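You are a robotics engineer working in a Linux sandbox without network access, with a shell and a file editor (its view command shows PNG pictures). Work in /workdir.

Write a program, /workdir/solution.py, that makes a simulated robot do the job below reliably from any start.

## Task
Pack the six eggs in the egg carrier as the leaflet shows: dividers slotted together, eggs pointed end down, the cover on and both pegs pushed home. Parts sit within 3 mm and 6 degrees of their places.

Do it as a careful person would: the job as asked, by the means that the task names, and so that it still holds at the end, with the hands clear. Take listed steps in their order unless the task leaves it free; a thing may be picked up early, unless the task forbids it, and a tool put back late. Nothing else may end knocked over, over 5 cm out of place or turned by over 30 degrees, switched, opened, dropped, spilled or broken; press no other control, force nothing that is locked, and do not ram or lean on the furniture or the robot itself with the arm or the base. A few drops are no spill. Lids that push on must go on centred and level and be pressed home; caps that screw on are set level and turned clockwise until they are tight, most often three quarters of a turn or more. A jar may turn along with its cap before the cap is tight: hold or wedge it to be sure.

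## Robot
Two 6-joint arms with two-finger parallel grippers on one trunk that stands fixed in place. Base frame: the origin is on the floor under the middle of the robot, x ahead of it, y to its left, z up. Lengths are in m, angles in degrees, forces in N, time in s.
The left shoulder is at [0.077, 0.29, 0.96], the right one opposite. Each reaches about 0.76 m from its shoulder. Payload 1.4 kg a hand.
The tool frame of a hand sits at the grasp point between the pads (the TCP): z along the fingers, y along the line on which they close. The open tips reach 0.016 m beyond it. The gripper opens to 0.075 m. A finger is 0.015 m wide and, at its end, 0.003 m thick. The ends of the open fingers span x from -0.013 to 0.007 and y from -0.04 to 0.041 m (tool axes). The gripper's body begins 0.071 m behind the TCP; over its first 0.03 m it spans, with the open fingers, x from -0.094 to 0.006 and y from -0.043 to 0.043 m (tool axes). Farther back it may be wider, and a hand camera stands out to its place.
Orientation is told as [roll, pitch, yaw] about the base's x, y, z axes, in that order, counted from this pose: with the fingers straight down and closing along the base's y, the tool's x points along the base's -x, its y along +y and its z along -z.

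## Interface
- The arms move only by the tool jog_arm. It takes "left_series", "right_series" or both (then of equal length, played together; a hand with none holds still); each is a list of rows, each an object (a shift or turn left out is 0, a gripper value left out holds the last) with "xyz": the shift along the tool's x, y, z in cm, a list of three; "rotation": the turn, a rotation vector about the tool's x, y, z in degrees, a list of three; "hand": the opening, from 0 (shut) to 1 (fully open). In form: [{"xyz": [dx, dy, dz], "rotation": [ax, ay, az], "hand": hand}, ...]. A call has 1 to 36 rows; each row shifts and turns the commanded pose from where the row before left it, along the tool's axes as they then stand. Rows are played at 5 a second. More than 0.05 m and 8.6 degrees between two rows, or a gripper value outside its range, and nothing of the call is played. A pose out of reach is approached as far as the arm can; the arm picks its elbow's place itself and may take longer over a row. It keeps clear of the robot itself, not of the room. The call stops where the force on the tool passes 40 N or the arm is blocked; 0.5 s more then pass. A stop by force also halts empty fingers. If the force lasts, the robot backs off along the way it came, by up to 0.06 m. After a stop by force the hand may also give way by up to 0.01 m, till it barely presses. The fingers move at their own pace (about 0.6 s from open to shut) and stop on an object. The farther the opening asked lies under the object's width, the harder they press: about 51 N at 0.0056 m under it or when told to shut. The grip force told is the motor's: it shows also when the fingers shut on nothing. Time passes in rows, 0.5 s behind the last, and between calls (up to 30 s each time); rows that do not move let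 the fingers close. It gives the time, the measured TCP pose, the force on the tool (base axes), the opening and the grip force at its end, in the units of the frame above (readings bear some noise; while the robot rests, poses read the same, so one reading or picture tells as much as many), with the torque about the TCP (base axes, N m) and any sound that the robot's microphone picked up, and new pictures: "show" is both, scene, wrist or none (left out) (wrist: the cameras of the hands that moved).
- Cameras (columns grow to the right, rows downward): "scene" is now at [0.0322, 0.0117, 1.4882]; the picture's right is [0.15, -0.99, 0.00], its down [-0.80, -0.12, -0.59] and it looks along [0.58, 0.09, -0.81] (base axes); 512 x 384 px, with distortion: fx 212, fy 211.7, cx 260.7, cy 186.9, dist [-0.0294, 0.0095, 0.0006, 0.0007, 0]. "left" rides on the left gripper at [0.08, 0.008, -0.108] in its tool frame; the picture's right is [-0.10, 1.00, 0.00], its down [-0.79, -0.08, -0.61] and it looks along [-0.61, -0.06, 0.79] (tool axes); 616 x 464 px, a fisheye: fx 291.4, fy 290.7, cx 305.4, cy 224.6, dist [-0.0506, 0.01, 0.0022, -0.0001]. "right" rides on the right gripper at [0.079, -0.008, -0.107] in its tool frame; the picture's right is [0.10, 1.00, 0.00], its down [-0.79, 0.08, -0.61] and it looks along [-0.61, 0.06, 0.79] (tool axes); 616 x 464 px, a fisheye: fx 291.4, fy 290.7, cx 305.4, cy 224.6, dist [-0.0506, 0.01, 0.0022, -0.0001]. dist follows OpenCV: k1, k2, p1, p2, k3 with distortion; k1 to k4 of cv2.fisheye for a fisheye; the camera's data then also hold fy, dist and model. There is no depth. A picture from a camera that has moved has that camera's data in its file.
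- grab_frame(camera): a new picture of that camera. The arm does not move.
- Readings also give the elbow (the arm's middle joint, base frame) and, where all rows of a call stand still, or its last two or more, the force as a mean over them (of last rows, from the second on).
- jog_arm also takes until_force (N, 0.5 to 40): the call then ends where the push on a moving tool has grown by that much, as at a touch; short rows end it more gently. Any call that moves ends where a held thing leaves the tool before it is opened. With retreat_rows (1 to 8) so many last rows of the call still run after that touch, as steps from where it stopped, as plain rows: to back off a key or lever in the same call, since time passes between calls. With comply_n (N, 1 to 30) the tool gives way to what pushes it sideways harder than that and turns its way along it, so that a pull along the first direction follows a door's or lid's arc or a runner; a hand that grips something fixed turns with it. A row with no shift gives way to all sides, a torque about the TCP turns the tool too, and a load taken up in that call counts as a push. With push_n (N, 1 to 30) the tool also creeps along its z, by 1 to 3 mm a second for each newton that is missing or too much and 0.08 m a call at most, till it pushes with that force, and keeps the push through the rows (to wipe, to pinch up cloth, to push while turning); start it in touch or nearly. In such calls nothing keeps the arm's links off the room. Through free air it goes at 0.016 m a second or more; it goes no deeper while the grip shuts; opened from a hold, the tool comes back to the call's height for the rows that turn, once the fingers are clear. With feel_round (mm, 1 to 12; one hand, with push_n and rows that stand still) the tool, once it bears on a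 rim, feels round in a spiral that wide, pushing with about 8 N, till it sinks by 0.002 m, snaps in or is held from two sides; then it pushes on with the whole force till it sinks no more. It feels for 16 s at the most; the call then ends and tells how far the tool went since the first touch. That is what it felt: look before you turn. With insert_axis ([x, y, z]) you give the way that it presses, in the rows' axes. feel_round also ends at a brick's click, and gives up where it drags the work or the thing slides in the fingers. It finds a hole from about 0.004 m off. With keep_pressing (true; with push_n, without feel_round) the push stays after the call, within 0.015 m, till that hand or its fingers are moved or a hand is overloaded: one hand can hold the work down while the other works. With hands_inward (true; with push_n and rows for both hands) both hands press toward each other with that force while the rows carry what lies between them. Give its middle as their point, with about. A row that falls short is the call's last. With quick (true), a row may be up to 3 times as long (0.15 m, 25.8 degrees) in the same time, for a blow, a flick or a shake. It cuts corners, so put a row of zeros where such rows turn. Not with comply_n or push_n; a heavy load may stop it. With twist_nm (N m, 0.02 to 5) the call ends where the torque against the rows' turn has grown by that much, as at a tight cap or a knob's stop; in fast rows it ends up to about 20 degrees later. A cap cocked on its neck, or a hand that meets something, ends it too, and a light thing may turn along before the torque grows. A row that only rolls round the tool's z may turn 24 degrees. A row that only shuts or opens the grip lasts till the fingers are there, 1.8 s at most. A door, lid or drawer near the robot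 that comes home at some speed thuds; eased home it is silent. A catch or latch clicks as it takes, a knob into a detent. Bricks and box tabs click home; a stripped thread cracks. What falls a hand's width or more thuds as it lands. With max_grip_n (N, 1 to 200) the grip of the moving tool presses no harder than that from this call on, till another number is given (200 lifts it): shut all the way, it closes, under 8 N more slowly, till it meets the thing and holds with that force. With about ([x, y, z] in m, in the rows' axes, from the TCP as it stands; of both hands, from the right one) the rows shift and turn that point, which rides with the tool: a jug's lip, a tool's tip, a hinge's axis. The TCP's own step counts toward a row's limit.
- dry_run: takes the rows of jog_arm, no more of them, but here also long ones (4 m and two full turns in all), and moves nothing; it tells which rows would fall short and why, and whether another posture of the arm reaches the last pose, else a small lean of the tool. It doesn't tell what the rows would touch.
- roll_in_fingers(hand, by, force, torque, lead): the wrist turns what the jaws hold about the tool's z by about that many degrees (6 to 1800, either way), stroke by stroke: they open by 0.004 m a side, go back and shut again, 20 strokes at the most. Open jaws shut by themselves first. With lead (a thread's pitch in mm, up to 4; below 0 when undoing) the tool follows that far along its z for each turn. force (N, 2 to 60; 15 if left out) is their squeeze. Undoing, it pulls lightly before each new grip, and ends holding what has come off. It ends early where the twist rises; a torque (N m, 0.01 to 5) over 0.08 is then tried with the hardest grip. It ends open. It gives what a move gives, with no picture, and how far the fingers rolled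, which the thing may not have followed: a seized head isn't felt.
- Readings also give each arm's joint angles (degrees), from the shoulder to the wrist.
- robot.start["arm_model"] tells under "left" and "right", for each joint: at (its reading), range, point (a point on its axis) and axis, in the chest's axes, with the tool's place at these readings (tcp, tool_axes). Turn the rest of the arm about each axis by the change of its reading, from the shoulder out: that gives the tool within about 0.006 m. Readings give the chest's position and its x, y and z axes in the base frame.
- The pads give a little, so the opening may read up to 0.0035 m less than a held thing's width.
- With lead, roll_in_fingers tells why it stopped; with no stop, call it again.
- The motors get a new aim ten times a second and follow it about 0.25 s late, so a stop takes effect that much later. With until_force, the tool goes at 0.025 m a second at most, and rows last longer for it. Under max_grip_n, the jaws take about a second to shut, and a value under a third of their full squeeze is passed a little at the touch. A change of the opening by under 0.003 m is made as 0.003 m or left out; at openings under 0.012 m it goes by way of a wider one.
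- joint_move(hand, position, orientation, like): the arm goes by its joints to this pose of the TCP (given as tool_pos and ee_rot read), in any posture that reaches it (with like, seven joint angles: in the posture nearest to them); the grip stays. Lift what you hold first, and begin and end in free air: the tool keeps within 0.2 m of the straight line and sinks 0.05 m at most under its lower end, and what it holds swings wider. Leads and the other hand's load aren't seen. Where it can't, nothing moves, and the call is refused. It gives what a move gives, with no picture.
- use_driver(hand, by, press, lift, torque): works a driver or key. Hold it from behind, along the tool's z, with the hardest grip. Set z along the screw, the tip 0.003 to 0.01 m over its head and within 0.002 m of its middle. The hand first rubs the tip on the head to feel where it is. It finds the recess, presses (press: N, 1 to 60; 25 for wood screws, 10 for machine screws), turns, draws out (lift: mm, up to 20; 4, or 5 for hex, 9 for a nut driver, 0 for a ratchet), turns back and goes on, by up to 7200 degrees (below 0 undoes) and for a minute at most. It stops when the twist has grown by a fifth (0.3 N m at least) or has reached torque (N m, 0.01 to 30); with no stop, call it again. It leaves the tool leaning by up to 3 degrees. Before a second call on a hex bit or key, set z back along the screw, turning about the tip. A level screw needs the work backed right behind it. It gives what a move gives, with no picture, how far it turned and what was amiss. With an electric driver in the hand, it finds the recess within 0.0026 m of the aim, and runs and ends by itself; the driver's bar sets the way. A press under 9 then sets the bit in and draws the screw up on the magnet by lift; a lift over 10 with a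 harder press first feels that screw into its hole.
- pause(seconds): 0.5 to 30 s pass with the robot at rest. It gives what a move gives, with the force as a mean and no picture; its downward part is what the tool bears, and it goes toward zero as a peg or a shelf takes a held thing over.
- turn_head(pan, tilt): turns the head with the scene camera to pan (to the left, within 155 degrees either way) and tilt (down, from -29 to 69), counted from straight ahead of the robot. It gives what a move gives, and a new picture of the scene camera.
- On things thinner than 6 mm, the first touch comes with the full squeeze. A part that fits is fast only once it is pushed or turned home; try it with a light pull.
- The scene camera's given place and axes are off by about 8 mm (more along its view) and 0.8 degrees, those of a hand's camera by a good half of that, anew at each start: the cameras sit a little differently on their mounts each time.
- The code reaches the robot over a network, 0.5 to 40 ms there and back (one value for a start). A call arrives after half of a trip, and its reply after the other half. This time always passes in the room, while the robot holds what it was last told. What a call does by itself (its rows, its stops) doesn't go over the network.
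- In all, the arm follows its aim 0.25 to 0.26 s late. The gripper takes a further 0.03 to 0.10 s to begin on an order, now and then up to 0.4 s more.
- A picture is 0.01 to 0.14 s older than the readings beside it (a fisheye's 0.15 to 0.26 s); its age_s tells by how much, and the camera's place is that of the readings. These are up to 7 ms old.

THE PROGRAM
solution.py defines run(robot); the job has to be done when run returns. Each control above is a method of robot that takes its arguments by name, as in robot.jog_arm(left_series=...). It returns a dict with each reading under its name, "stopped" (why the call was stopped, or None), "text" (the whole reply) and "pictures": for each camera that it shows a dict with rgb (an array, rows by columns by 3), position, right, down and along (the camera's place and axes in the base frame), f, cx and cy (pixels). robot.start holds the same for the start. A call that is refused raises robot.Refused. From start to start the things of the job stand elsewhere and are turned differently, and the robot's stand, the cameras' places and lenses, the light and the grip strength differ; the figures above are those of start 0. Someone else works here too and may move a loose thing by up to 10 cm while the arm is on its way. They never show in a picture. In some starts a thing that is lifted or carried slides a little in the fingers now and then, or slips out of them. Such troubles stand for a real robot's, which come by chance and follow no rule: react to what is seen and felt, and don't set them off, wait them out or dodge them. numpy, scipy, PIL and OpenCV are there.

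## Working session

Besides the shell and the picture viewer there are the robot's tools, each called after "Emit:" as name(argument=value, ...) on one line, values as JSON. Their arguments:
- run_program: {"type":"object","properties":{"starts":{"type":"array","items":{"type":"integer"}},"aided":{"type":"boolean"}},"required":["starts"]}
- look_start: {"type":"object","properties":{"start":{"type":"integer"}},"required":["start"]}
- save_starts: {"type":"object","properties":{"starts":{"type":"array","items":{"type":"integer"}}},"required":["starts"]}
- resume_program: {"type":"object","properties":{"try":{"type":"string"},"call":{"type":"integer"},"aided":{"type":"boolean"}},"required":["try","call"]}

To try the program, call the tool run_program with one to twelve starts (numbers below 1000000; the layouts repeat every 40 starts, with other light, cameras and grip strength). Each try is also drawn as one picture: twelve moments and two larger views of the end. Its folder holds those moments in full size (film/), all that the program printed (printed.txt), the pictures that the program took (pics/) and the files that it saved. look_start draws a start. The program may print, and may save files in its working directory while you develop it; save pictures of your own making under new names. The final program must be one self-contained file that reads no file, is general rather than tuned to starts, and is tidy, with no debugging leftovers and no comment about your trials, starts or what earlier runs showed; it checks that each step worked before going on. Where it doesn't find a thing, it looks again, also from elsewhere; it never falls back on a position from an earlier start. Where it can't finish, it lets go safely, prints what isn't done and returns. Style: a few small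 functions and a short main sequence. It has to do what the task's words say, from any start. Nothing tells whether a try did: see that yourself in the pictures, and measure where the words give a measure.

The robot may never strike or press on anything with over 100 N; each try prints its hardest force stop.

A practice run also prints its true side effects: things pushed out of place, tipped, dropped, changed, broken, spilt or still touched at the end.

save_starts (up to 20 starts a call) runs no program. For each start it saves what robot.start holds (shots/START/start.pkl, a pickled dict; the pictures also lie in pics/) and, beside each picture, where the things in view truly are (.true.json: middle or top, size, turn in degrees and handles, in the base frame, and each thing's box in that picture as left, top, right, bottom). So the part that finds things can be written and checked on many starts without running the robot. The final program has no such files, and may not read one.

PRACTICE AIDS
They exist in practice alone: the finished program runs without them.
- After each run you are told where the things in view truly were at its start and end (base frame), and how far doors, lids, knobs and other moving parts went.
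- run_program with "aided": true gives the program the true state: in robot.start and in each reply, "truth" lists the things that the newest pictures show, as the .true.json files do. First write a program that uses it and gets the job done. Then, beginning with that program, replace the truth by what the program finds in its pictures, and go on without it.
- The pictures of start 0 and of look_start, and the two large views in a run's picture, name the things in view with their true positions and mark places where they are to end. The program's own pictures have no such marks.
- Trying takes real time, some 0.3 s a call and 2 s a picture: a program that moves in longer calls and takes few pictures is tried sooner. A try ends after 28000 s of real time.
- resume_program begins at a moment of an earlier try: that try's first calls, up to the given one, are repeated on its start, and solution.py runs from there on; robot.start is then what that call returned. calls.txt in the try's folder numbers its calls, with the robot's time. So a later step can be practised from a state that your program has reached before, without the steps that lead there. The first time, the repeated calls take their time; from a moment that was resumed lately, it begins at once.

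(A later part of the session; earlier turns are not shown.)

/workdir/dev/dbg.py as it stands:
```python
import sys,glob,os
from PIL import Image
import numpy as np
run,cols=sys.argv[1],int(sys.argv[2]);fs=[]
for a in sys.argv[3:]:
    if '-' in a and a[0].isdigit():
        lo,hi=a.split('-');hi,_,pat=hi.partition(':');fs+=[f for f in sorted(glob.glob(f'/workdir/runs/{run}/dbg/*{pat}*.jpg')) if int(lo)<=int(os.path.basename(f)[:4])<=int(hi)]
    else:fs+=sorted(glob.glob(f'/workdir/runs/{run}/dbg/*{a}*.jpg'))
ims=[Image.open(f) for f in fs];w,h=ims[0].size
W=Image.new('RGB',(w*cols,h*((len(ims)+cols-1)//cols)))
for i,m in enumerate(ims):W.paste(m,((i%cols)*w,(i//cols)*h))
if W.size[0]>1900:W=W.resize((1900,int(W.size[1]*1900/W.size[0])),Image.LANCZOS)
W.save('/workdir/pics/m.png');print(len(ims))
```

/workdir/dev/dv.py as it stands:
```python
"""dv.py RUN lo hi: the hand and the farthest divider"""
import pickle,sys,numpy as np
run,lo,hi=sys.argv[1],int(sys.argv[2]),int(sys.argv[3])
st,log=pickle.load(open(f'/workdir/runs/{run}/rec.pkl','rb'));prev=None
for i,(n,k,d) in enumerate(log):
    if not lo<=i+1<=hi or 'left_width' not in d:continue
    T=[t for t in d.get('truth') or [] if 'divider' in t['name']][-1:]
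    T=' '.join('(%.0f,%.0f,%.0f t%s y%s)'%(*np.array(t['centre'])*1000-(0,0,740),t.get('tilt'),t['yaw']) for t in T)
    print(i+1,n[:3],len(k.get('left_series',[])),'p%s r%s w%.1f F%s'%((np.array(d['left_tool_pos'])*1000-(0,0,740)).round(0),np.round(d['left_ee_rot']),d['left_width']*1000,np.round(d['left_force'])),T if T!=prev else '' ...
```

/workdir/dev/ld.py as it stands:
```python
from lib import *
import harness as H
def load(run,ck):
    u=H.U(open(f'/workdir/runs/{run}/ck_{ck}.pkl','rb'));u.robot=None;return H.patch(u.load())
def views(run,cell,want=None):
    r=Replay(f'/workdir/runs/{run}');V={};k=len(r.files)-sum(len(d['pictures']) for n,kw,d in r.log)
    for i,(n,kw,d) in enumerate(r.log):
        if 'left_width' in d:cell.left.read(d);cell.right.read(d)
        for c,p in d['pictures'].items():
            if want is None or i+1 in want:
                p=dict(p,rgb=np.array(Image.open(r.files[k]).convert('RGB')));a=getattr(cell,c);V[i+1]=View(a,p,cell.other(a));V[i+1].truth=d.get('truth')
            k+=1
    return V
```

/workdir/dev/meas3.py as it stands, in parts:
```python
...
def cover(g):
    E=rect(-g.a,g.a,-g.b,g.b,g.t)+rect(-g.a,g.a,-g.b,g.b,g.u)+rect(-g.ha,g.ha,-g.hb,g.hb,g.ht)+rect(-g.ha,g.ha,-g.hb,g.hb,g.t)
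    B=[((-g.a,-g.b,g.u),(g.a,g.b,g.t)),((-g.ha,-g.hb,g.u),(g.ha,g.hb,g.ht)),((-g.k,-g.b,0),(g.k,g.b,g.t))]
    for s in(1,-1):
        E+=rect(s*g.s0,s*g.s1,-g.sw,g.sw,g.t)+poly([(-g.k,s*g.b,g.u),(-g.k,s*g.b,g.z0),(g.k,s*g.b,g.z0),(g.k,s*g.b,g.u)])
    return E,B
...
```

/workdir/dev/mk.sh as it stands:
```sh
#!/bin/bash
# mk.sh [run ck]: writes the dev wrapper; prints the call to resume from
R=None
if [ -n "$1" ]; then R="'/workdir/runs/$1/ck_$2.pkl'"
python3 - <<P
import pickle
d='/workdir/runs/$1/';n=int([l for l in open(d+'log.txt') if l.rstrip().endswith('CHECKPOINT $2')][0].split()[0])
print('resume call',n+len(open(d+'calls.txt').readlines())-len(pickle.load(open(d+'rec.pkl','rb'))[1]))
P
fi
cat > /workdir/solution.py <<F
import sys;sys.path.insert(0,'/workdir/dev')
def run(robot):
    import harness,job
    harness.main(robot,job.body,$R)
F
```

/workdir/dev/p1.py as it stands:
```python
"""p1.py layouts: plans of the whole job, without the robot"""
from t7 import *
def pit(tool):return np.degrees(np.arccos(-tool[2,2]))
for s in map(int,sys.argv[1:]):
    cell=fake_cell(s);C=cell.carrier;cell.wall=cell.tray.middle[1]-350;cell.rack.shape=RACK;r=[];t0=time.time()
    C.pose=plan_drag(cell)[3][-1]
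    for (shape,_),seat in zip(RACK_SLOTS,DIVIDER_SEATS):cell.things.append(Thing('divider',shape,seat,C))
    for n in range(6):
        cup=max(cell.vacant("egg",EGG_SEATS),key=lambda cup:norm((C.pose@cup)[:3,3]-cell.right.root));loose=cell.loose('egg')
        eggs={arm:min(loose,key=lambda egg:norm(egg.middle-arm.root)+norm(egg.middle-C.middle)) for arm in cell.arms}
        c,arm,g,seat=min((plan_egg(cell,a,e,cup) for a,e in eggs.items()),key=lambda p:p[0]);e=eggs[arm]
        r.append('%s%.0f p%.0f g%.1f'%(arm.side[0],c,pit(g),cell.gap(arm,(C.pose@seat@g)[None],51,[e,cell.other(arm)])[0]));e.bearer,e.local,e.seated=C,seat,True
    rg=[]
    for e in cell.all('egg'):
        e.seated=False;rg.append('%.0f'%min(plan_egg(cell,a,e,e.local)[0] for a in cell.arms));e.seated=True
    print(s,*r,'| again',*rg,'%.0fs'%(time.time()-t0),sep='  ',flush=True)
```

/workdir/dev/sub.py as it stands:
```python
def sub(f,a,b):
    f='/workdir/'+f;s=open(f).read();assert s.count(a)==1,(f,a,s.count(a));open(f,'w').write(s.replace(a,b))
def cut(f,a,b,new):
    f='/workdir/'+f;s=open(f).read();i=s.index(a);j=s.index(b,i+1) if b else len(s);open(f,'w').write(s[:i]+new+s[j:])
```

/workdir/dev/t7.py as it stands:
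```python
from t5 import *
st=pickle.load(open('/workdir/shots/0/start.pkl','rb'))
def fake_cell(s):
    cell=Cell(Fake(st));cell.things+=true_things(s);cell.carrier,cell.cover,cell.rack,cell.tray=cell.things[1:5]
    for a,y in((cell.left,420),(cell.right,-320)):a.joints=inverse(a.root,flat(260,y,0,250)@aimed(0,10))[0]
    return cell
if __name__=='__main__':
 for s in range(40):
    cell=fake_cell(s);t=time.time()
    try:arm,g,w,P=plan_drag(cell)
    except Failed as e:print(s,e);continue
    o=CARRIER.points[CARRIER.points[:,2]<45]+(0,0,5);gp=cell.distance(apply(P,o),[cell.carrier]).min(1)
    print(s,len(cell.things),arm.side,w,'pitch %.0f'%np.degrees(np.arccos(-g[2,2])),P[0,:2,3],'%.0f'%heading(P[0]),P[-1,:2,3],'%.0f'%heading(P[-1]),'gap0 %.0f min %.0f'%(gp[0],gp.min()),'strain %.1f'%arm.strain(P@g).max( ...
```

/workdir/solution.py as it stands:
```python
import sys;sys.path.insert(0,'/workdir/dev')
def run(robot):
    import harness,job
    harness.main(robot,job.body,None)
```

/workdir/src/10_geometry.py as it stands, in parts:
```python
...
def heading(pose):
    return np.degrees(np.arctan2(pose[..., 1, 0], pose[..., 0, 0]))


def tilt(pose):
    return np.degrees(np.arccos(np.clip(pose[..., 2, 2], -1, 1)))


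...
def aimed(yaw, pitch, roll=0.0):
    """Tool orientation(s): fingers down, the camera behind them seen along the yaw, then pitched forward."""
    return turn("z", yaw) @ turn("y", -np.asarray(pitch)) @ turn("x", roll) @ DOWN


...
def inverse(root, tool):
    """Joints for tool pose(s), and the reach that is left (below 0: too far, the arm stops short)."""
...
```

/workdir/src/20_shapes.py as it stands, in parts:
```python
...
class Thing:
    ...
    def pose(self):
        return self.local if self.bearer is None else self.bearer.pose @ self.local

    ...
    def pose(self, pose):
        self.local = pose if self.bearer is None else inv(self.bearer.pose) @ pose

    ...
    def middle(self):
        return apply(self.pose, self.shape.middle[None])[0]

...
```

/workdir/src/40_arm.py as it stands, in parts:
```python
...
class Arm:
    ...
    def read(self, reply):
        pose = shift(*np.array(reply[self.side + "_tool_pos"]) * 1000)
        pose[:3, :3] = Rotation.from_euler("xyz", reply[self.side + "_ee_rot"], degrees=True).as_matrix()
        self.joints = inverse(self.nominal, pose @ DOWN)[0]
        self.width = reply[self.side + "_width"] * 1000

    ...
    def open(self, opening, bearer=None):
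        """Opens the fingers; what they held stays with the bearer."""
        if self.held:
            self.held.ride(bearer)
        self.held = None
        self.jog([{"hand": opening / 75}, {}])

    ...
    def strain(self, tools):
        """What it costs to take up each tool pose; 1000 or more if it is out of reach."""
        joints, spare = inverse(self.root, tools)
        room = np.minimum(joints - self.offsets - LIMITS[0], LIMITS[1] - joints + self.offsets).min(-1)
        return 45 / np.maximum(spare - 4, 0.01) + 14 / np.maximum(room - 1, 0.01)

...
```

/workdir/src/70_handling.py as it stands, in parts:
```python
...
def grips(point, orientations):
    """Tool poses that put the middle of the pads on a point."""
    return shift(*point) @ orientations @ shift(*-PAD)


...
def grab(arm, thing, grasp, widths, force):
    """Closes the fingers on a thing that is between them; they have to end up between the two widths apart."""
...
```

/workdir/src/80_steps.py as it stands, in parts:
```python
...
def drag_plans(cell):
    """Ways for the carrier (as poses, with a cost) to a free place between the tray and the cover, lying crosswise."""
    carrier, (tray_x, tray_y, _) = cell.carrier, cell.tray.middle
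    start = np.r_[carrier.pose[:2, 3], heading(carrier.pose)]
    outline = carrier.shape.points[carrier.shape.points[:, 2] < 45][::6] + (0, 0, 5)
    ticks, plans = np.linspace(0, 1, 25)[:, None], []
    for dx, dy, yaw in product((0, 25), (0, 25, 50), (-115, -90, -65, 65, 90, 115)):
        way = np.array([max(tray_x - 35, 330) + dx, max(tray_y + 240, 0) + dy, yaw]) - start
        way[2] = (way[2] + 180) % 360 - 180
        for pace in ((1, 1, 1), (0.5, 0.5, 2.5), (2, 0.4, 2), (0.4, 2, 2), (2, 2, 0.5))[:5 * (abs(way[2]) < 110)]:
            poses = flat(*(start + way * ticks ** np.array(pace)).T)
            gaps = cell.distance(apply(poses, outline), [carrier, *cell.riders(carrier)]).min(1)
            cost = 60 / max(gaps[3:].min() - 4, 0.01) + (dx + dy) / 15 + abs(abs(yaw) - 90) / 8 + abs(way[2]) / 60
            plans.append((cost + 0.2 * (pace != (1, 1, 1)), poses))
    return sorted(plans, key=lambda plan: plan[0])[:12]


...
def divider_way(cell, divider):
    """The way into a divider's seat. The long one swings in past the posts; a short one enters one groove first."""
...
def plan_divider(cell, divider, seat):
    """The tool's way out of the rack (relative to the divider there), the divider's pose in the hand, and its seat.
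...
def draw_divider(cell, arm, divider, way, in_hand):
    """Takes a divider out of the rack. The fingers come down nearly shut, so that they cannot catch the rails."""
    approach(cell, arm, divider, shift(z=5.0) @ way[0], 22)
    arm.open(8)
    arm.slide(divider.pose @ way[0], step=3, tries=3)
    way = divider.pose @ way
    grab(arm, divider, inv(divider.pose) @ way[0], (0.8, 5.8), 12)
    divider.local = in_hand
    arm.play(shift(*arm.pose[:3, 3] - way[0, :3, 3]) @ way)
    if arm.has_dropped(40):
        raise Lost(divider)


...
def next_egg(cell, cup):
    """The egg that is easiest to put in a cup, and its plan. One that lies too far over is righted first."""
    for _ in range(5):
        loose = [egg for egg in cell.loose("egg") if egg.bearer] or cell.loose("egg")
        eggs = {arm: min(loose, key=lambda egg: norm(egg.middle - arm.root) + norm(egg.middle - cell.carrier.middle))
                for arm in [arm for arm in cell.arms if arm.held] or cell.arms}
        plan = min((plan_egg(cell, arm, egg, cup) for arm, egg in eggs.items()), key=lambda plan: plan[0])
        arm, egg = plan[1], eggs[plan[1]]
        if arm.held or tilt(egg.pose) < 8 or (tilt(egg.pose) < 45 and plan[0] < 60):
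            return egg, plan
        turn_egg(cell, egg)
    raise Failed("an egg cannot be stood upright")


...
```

View /workdir/pics/m.png

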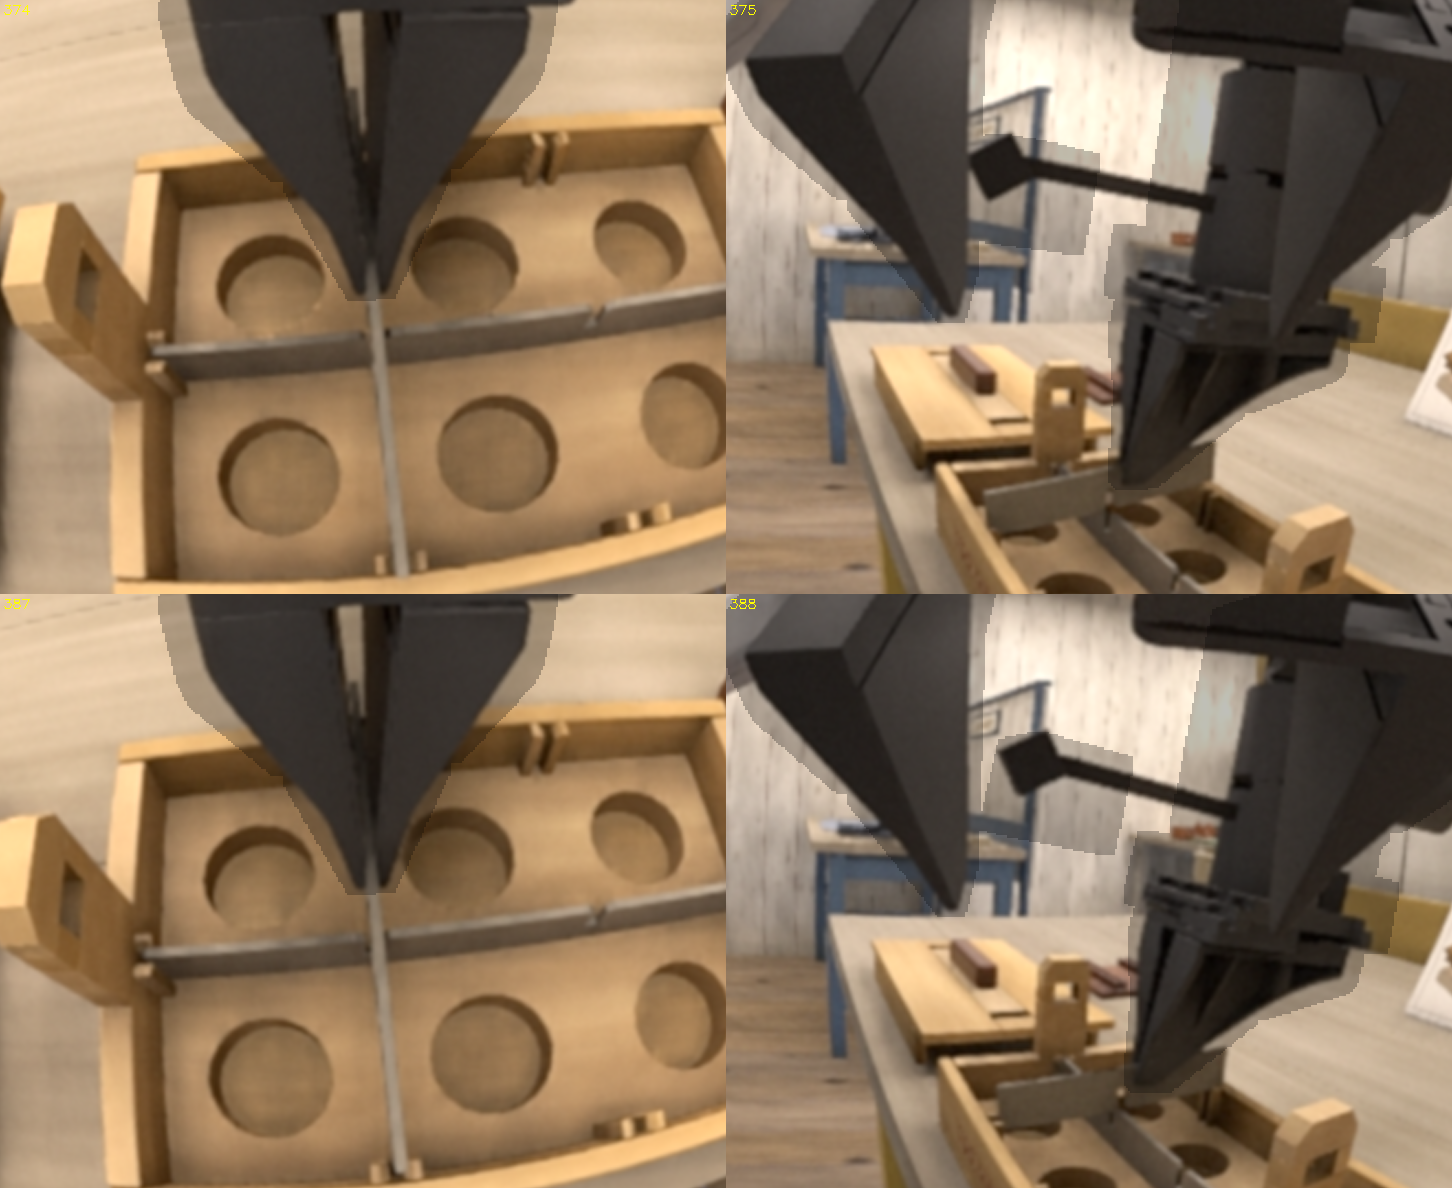

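```bash
cd /workdir; python3 - <<'EOF'
import sys;sys.path.insert(0,'/workdir/dev')
from ld import *
cell=load('044_start20','3');st,log=pickle.load(open('/workdir/runs/044_start20/rec.pkl','rb'));a=cell.left
print(a.offsets)
for c in (335,336,351,372,376,377,378,379,385):
    r=log[c-1][2];a.read(r);print(c,a.joints.round(1),r['left_joint angles'],'pitch %.1f'%np.degrees(np.arctan2(a.pose[0,2],-a.pose[2,2])))
cell=load('044_start20','3');d=cell.dividers[1]
way,ih,seat=plan_divider(cell,d,DIVIDER_SEATS[1]);print(ih,seat)
for w in divider_way(cell,d):print(inverse(a.root,cell.carrier.pose@seat@w@inv(ih))[0]-a.offsets)
print(inverse(a.root,d.pose@way[[0,6,12,-1]])[0]-a.offsets)
EOF
python3 dev/dv.py 044_start20 326 340 | cut -c1-160
```

```text
[ 0.49  0.34 -0.51 -1.31 -0.73  0.43]
335 [10.  65.3 45.7 59.8 -1.1 79.3] [-10.0, 65.3, 0.0, 45.8, 59.6, 88.9, 79.3] pitch 10.9
336 [-35.5  49.5  64.4  62.7   3.2  33.9] [35.5, 49.5, 0.0, 64.5, 62.7, 93.3, 34.0] pitch 5.4
351 [-33.9  66.7  38.   82.3  -1.4  31.4] [33.9, 66.7, 0.0, 38.1, 82.2, 88.5, 31.3] pitch -5.9
372 [-33.9  64.7  44.5  77.8  -1.6  31.4] [34.0, 64.7, 0.0, 44.5, 77.8, 88.4, 31.4] pitch -5.9
376 [-34.1  66.6  40.6  80.4  -1.6  30.9] [34.1, 66.5, 0.0, 40.8, 80.2, 88.3, 30.9] pitch -6.4
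377 [-33.4  70.7  34.   84.7  -2.8  30.4] [33.4, 70.6, 0.0, 34.2, 84.6, 87.2, 30.4] pitch -8.6
378 [-33.3  75.   25.9  88.3  -3.4  29.9] [33.3, 74.8, 0.0, 26.4, 88.0, 86.6, 29.9] pitch -8.8
379 [-32.8  74.4  27.2  87.5  -4.4  29.5] [32.8, 74.7, 0.0, 26.8, 87.7, 85.5, 29.5] pitch -9.2
385 [-32.8  75.3  25.6  88.4  -4.3  29.6] [32.8, 75.2, 0.0, 25.8, 88.3, 85.7, 29.6] pitch -9.3
[[ 1. -0. -0. 12.]
 [-0. -1. -0. -0.]
 [-0.  0. -1. 29.]
 [ 0.  0.  0.  1.]] [[ 0. -1.  0. 31.]
 [ 1.  0.  0.  0.]
 [ 0.  0.  1. 20.]
 [ 0.  0.  0.  1.]]
[-35.55  50.39  66.91  59.36   3.35  33.49]
[-35.57  51.09  68.09  57.49   3.36  33.51]
[-35.78  50.41  69.33  56.93   3.37  33.72]
[-34.43  57.92  58.31  65.41   0.    32.45]
[-34.42  59.39  59.82  62.44   0.    32.45]
[[10.07 68.96 44.86 56.83 -1.09 79.05]
 [10.07 68.96 44.86 56.83 -1.09 79.05]
 [10.07 68.96 44.86 56.83 -1.09 79.05]
 [10.2  64.07 46.4  60.19 -1.12 78.92]]
327 jog 2 p[604. 350.  36.] r[-9. -1. 89.] w8.1 F[-1. -0.  0.] (660,340,20 t0 y-90.0) 
328 jog 1 p[605. 349.  36.] r[-9. -1. 89.] w8.1 F[-2. -0.  0.]  
329 jog 1 p[606. 350.  35.] r[-9. -1. 89.] w8.1 F[-4. -1.  0.]  
330 jog 1 p[606. 350.  32.] r[-9. -1. 89.] w8.1 F[1. 1. 0.]  
331 jog 1 p[606. 350.  32.] r[-9. -1. 89.] w8.1 F[ 3.  1. -0.]  
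332 jog 1 p[606. 351.  31.] r[-9. -1. 89.] w8.1 F[-8. -1.  1.]  
333 jog 4 p[606. 350.  32.] r[-10.  -1.  89.] w2.1 F[3. 0. 0.]  
334 jog 22 p[603. 348.  46.] r[-10.  -1.  89.] w2.4 F[ 8.  1. -4.]  
335 jog 4 p[600. 348.  61.] r[-9. -1. 89.] w1.8 F[ 2.  1. -1.]  
336 jog 25 p[415.  28. 104.] r[ 1. -5. -2.] w1.8 F[-3.  2. -0.]  
337 jog 0 p[415.  28. 104.] r[ 1. -5. -2.] w1.8 F[-0.  0. -0.]  
338 pau 0 p[415.  28. 104.] r[ 1. -5. -2.] w1.8 F[-1.  0.  0.]  
```

```bash
cd /workdir; python3 - <<'EOF'
import pickle
st,log=pickle.load(open('/workdir/runs/044_start20/rec.pkl','rb'));prev=None
for i,(n,k,r) in enumerate(log[:345]):
    P=[(t['centre'],t['tilt'],t['yaw']) for t in (r.get('truth') or []) if 'short' in t['name'] and t['centre'][0]<0.64]
    if i>220 and P!=prev:print(i+1,n,P,r.get('left_width'));prev=P
EOF
for r in runs/03[3-6]_* runs/044*; do [ -f $r/log.txt ] && echo $r $(grep -A6 -E "^ *[0-9]+ +PUT *$" $r/log.txt | grep "see r divider" | sed 's/.*moved//' | tr -d '[]' | awk '{printf "%.0f/%.0f ", sqrt($1*$1+$2*$2+$3*$3), sqrt($4*$4+$5*$5+$6*$6)}'); done; python3 dev/dbg.py 044_start20 3 236-330:rack
```

```text
222 grab_frame [([0.61, 0.34, 0.76], 0, -90.0)] None
258 jog_arm [([0.609, 0.34, 0.76], 8, -90.0)] 0.0078
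261 jog_arm [([0.609, 0.34, 0.76], 10, -90.0)] 0.0078
334 jog_arm [([0.607, 0.337, 0.769], 16, -88.0)] 0.0024
335 jog_arm [([0.604, 0.337, 0.785], 16, -88.0)] 0.0018
336 jog_arm [([0.405, 0.027, 0.824], 17, 180.0)] 0.0018
341 jog_arm [([0.403, 0.027, 0.822], 16, 180.0)] 0.0018
342 jog_arm [([0.403, 0.024, 0.818], 14, 179.0)] 0.0018
343 jog_arm [([0.403, 0.025, 0.815], 12, 179.0)] 0.0018
344 jog_arm [([0.404, 0.026, 0.813], 10, 178.0)] 0.0018
345 jog_arm [([0.403, 0.026, 0.809], 8, 178.0)] 0.0018
runs/033_start10 2/0 2/0 3/1
runs/033_start11 2/0 2/0 4/2
runs/033_start12 2/0 0/0 2/1
runs/033_start13 1/0
runs/033_start14 1/0 1/0 1/0
runs/033_start15 1/1 1/0 5/5
runs/033_start16 0/0 3/0 2/0
runs/033_start5 1/0
runs/033_start6 1/0 2/0 3/3
runs/033_start7 1/0 2/2 2/0
runs/033_start8 1/1 3/0 2/0
runs/033_start9 1/0 4/0 4/1
runs/034_start10
runs/035_start10 1/0 3/0 4/0
runs/035_start5 2/0 1/0 1/1
runs/036_start13 2/0 3/0 5/2
runs/036_start14 1/0 1/0 1/0
runs/036_start15 2/1 2/1 4/0
runs/036_start16 1/1 0/0 1/1
runs/036_start17
runs/036_start18 0/1 1/1 2/0
runs/036_start19 0/0 3/1 3/0
runs/036_start20 1/0 2/4 0/0 0/0 1/2
runs/036_start21 2/0 3/11
runs/036_start6 1/0 1/2
runs/044_start16 2/0 1/1 2/0
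runs/044_start17 0/1 3/0 1/0
runs/044_start20 2/0 3/12 0/0
runs/044_start21 1/0 2/2 4/6
runs/044_start6 1/0 5/14 5/5
8
```

View /workdir/pics/m.png

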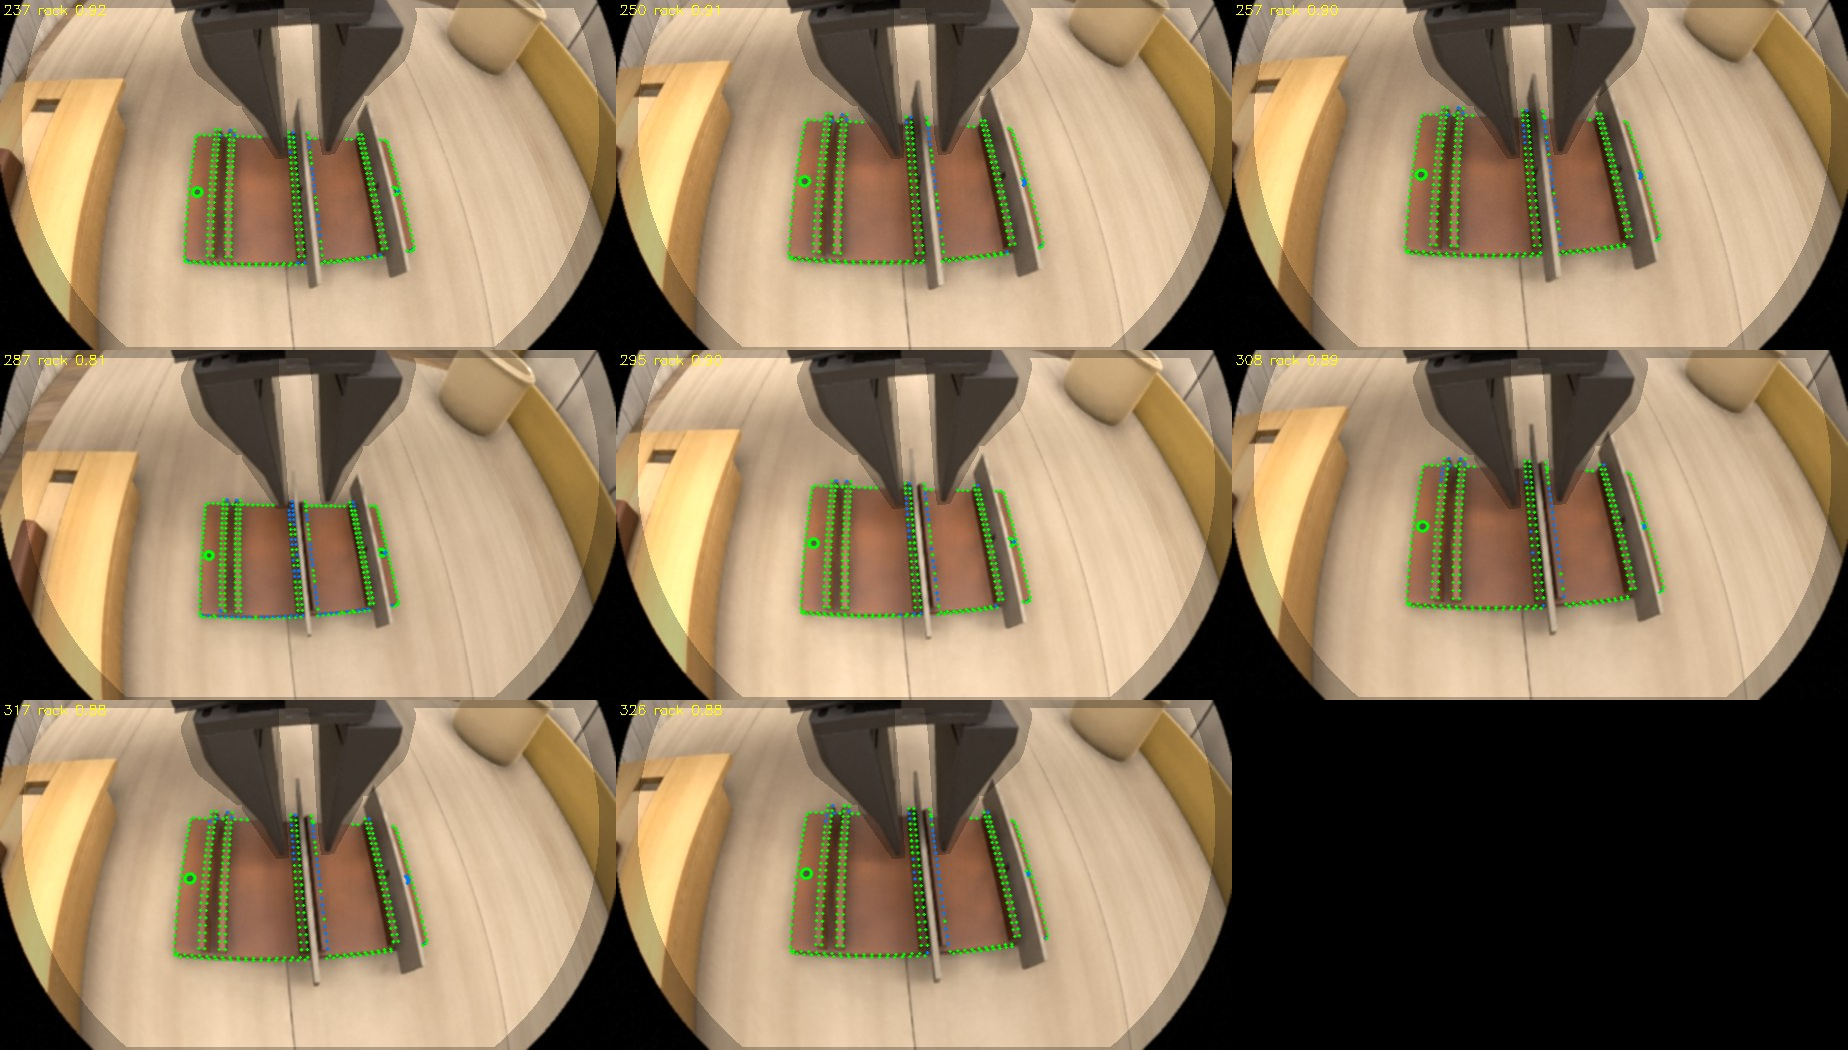

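```bash
cd /workdir; cat dev/a3.py; cat > /tmp/t.py <<'EOF'
import sys;sys.path.insert(0,'/workdir/dev')
from t7 import *
cell=fake_cell(0);a=cell.left
for x,y in((400,0),(370,0),(335,0),(335,30),(335,60),(335,140),(300,0)):
    r=[]
    for dy in(31,-31):
        P=np.arange(-40,60);ok=a.strain(grips((x+14,y+dy,TABLE+50),aimed(0,P)))<15
        r.append((P[ok].min(),P[ok].max()))
    print(x,y,r)
for s in range(40):
    c=fake_cell(s);print(s,c.tray.middle[:2].round(),c.cover.middle[:2].round(),'%.0f'%heading(c.cover.pose),end=' | ')
EOF
python3 /tmp/t.py
```

```text
from t7 import *
for s in [0,4,5,1,7,34,2,38]:
  for dx in(-14,0,12):
    cell=fake_cell(s);C=cell.carrier;C.pose=plan_drag(cell)[3][-1];r=[];cell.left.root=cell.left.root+(dx,0,3)
    D=[Thing('divider',a,b,cell.rack) for a,b in RACK_SLOTS];cell.rack.shape=RACK;cell.things+=D
    for d,seat in zip(D,DIVIDER_SEATS):
        w,ih,se=plan_divider(cell,d,seat);g=w[0];r.append('r%d p%d>%d a%d y%d sp%.0f'%(*np.degrees(np.arcsin(g[[1,0],2])).round(),np.degrees(np.arcsin(w[-1][0,2])),(g@shift(*PAD))[0,3],np.sign((d.pose@g)[1,0]),inverse(cell.left.root,d.pose@w)[1].min()))
        d.bearer=C;d.local=se
    print(s,dx,cell.rack.pose[:2,3].round(),*r,sep='  ')
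400 0 [(np.int64(-12), np.int64(59)), (np.int64(-2), np.int64(59))]
370 0 [(np.int64(-18), np.int64(59)), (np.int64(-9), np.int64(59))]
335 0 [(np.int64(-25), np.int64(59)), (np.int64(-17), np.int64(59))]
335 30 [(np.int64(-27), np.int64(59)), (np.int64(-21), np.int64(59))]
335 60 [(np.int64(-30), np.int64(59)), (np.int64(-24), np.int64(59))]
335 140 [(np.int64(-34), np.int64(59)), (np.int64(-31), np.int64(59))]
300 0 [(np.int64(-31), np.int64(59)), (np.int64(-24), np.int64(59))]
0 [ 434. -200.] [416. 412.] -94 | 1 [ 384. -100.] [389. 484.] 80 | 2 [ 334. -150.] [319. 429.] -111 | 3 [ 334. -300.] [315. 404.] -104 | 4 [ 434. -150.] [411. 432.] 85 | 5 [ 434. -250.] [443. 294.] -93 | 6 [ 434. -200.] [437. 427.] -100 | 7 [ 384. -200.] [387. 463.] 75 | 8 [ 334. -200.] [337. 331.] -100 | 9 [ 384. -250.] [372. 383.] 78 | 10 [ 384. -250.] [367. 352.] 77 | 11 [ 434. -150.] [408. 390.] -86 | 12 [ 384. -150.] [381. 451.] -93 | 13 [ 434. -150.] [407. 443.] -87 | 14 [ 284. -150.] [289. 506.] -101 | 15 [ 334. -300.] [346. 381.] 98 | 16 [ 334. -100.] [328. 497.] 100 | 17 [ 334. -300.] [322. 315.] 98 | 18 [ 334. -150.] [336. 414.] -79 | 19 [ 284. -100.] [269. 472.] -86 | 20 [ 434. -250.] [408. 288.] -90 | 21 [ 434. -250.] [451. 295.] -90 | 22 [ 284. -150.] [293. 431.] 80 | 23 [ 384. -250.] [373. 322.] 103 | 24 [ 434. -200.] [435. 419.] -78 | 25 [ 334. -250.] [327. 312.] -102 | 26 [ 334. -150.] [309. 505.] -86 | 27 [ 284. -250.] [288. 300.] 96 | 28 [ 384. -250.] [385. 371.] -92 | 29 [ 434. -150.] [419. 474.] -95 | 30 [ 384. -200.] [368. 329.] -94 | 31 [ 334. -150.] [345. 452.] -98 | 32 [ 284. -250.] [260. 344.] -90 | 33 [ 334. -150.] [319. 481.] -85 | 34 [ 384. -300.] [374. 283.] -82 | 35 [ 334. -200.] [330. 490.] -103 | 36 [ 434. -250.] [406. 319.] -93 | 37 [ 434. -150.] [426. 483.] -100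 | 38 [ 334. -100.] [325. 528.] -79 | 39 [ 334. -150.] [338. 476.] -100 | 
```

```bash
cd /workdir; grep -n -A14 "def draw_divider" dev/src_033/80_steps.py; grep -h "shut l" runs/03[3-6]_start{5,6,11,13,20,21}/log.txt runs/044_start{6,20,21}/log.txt 2>/dev/null | awk '$4<8{printf "%s:%s ",$1,$4}'
```

```text
74:def draw_divider(cell, arm, divider, way, in_hand):
75-    """Takes a divider out of the rack. The fingers come down nearly shut, so that they cannot catch the rails."""
76-    approach(cell, arm, divider, shift(z=5.0) @ way[0], 22)
77-    arm.open(8)
78-    arm.slide(divider.pose @ way[0], step=3, tries=3)
79-    grab(arm, divider, way[0], (0.8, 5.8), 12)
80-    divider.local = in_hand
81-    arm.play(shift(*arm.pose[:3, 3] - (divider.taken_from @ way[0])[:3, 3]) @ divider.taken_from @ way)
82-    arm.shut(40)
83-
84-
85-def fit_divider(cell):
86-    """Takes the next divider from the rack and slots it into the carrier."""
87-    slot, divider = next((slot, divider) for slot, divider in enumerate(cell.dividers) if not divider.seated)
88-    arm, (way, in_hand, seat) = cell.left, plan_divider(cell, divider, DIVIDER_SEATS[slot])
141:1.9 143:1.6 307:0.0 131:2.1 133:1.8 237:1.9 239:1.6 377:2.9 379:1.6 153:2.2 155:1.5 271:2.0 273:1.5 383:4.0 385:1.5 133:2.2 135:1.5 266:2.0 268:1.5 377:4.5 379:1.5 380:1.5 124:2.2 126:1.9 256:2.2 258:1.9 389:3.7 391:1.5 157:2.0 159:1.7 293:0.0 127:2.0 129:1.7 245:2.0 247:1.7 368:3.4 370:1.7 131:2.1 133:1.8 251:2.1 253:1.8 371:1.5 504:1.5 636:1.5 711:2.1 713:1.8 838:4.5 840:1.5 841:1.5 138:2.2 140:1.8 245:2.2 247:1.7 356:4.6 358:1.6 359:1.6 417:0.0 478:0.0 535:0.0 608:0.6 671:0.0 780:0.0 140:2.0 142:1.5 256:2.2 258:1.5 362:4.5 364:1.5 147:2.1 149:1.8 262:6.6 333:2.1 335:1.8 582:1.8 802:1.8 862:0.0 918:0.0 980:0.0 143:2.0 145:1.6 260:2.9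 262:1.6 384:4.8 386:1.6 
```

```bash
cd /workdir; cat > /tmp/e.py <<'EOF'
import sys;sys.path.insert(0,'/workdir/dev')
from sub import *
sub('src/80_steps.py','carrier, (tray_x, tray_y, _) = cell.carrier, cell.tray.middle','carrier = cell.carrier')
sub('src/80_steps.py','way = np.array([max(tray_x - 35, 330) + dx, max(tray_y + 240, 0) + dy, yaw]) - start','way = np.array([335 + dx, max(cell.tray.middle[1] + 240, 0) + dy, yaw]) - start')
sub('src/80_steps.py','''    way = divider.pose @ way
    grab(arm, divider, inv(divider.pose) @ way[0], (0.8, 5.8), 12)
''','''    way, prised = divider.pose @ way, not np.allclose(way[0], way[1])
    grab(arm, divider, inv(divider.pose) @ way[0], (0.8, 5.8), 12 if prised else 40)
''')
EOF
python3 /tmp/e.py; (python3 dev/t7.py | awk '{$2="";print}' | cut -c1-150 | sed -n '1p;5,7p;12p;14p;21,22p;25p;30p;37,38p;2p;8p;35p;24p;31p') & python3 dev/p1.py 0 4 5 6 20 21 36 34 23 30; wait
```

```text
0  left 10 pitch 15 [507. 103.] 50 [335. 40.] 90 gap0 40 min 28 strain 1.0 hand 40 0.3s
1  left 10 pitch 15 [532. 185.] -123 [335. 140.] -90 gap0 40 min 28 strain 0.9 hand 40 0.3s
4  left 28 pitch 15 [553. 156.] -52 [335. 90.] -90 gap0 40 min 28 strain 0.8 hand 40 0.3s
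5  left 28 pitch 15 [494. 30.] 169 [335. 0.] 90 gap0 25 min 20 strain 0.7 hand 40 0.4s
6  right 28 pitch 28 [554. 59.] -145 [335. 40.] -90 gap0 34 min 28 strain 0.9 hand 40 0.3s
7  left 10 pitch 28 [493. 88.] 74 [335. 40.] 90 gap0 40 min 28 strain 0.6 hand 40 0.3s
11  left 10 pitch 28 [541. 118.] 73 [335. 90.] 90 gap0 38 min 28 strain 0.8 hand 40 0.3s
13  left 10 pitch 28 [554. 133.] 44 [335. 90.] 90 gap0 40 min 26 strain 0.7 hand 40 0.3s
20  right 28 pitch 28 [570. 43.] -164 [335. 0.] -90 gap0 40 min 21 strain 0.9 hand 29 0.4s
21  left 28 pitch 28 [572. 38.] -174 [335. 0.] 90 gap0 40 min 31 strain 0.8 hand 11 0.4s
23  left 10 pitch 0 [466. 30.] 158 [335. 0.] 90 gap0 40 min 38 strain 1.3 hand 40 0.3s
24  left 10 pitch 15 [504. 83.] 13 [335. 40.] 90 gap0 40 min 28 strain 1.2 hand 40 0.3s
29  left 10 pitch 0 [528. 159.] -44 [335. 90.] -90 gap0 40 min 28 strain 1.0 hand 40 0.3s
30  right 28 pitch 15 [481. 49.] 34 [335. 40.] 90 gap0 24 min 18 strain 0.9 hand 40 0.3s
34  right 10 pitch 0 [446. -43.] -118 [335. 0.] -90 gap0 25 min 25 strain 0.9 hand 40 0.3s
36  right 10 pitch 0 [479. 21.] 36 [335. 0.] 90 gap0 40 min 37 strain 1.4 hand 40 0.3s
37  left 28 pitch 15 [542. 169.] 7 [335. 90.] -90 gap0 40 min 28 strain 0.7 hand 40 0.3s
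0  r13 p22 g1.4  r10 p22 g1.6  r10 p22 g2.1  r11 p22 g1.4  r15 p22 g1.6  r11 p22 g1.3  | again  23  19  18  19  21  17  20s
4  l15 p22 g1.4  r10 p22 g1.6  r11 p22 g1.4  r10 p22 g1.6  r16 p22 g1.4  r11 p22 g1.5  | again  24  20  17  21  19  20  20s
5  r12 p22 g1.4  r10 p22 g1.7  r10 p22 g1.7  r14 p22 g1.8  r11 p22 g1.3  r11 p22 g1.5  | again  21  17  17  21  17  19  20s
6  r13 p22 g1.4  r10 p22 g1.6  r10 p22 g2.1  r11 p22 g1.4  r15 p22 g1.6  r11 p22 g1.3  | again  23  19  18  19  21  17  20s
20  r12 p22 g1.4  r10 p22 g1.7  r10 p22 g1.7  r16 p12 g1.8  r9 p22 g1.8  r11 p12 g1.6  | again  21  17  17  19  21  17  20s
21  r12 p22 g1.4  r10 p22 g1.7  r9 p22 g1.8  r14 p22 g2.0  r11 p22 g1.3  r50 p30 g0.2  | again  21  17  17  17  21  19  19s
36  r12 p22 g1.4  r10 p22 g1.7  r10 p22 g1.7  r16 p12 g1.8  r9 p22 g1.8  r11 p12 g1.6  | again  21  17  17  19  21  17  18s
34  r11 p22 g1.9  r9 p22 g1.9  r11 p12 g1.6  r14 p22 g1.9  r11 p22 g1.5  r10 p22 g1.8  | again  21  17  17  21  17  19  18s
23  r11 p22 g2.0  r11 p22 g1.4  r11 p12 g1.6  r14 p22 g2.0  r11 p12 g1.7  r11 p12 g1.5  | again  21  17  17  21  17  19  19s
30  r13 p22 g1.9  r11 p22 g1.4  r11 p22 g1.4  r9 p22 g1.8  r15 p22 g1.6  r11 p22 g2.0  | again  23  19  18  21  19  17  19s
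```

```bash
cd /workdir; cat > /tmp/e.py <<'EOF'
import sys;sys.path.insert(0,'/workdir/dev')
from sub import *
sub('src/80_steps.py','''One that lies too far over is righted first."""
    for _ in range(5):''','''One that lies awkwardly goes by way of the tray."""
    for turns in range(5):''')
sub('src/80_steps.py','if arm.held or tilt(egg.pose) < 8 or (tilt(egg.pose) < 45 and plan[0] < 60):','if arm.held or (tilt(egg.pose) < 45 and plan[0] < 40 + 25 * turns):')
EOF
python3 /tmp/e.py; dev/mk.sh
```

```text
(no output)
```

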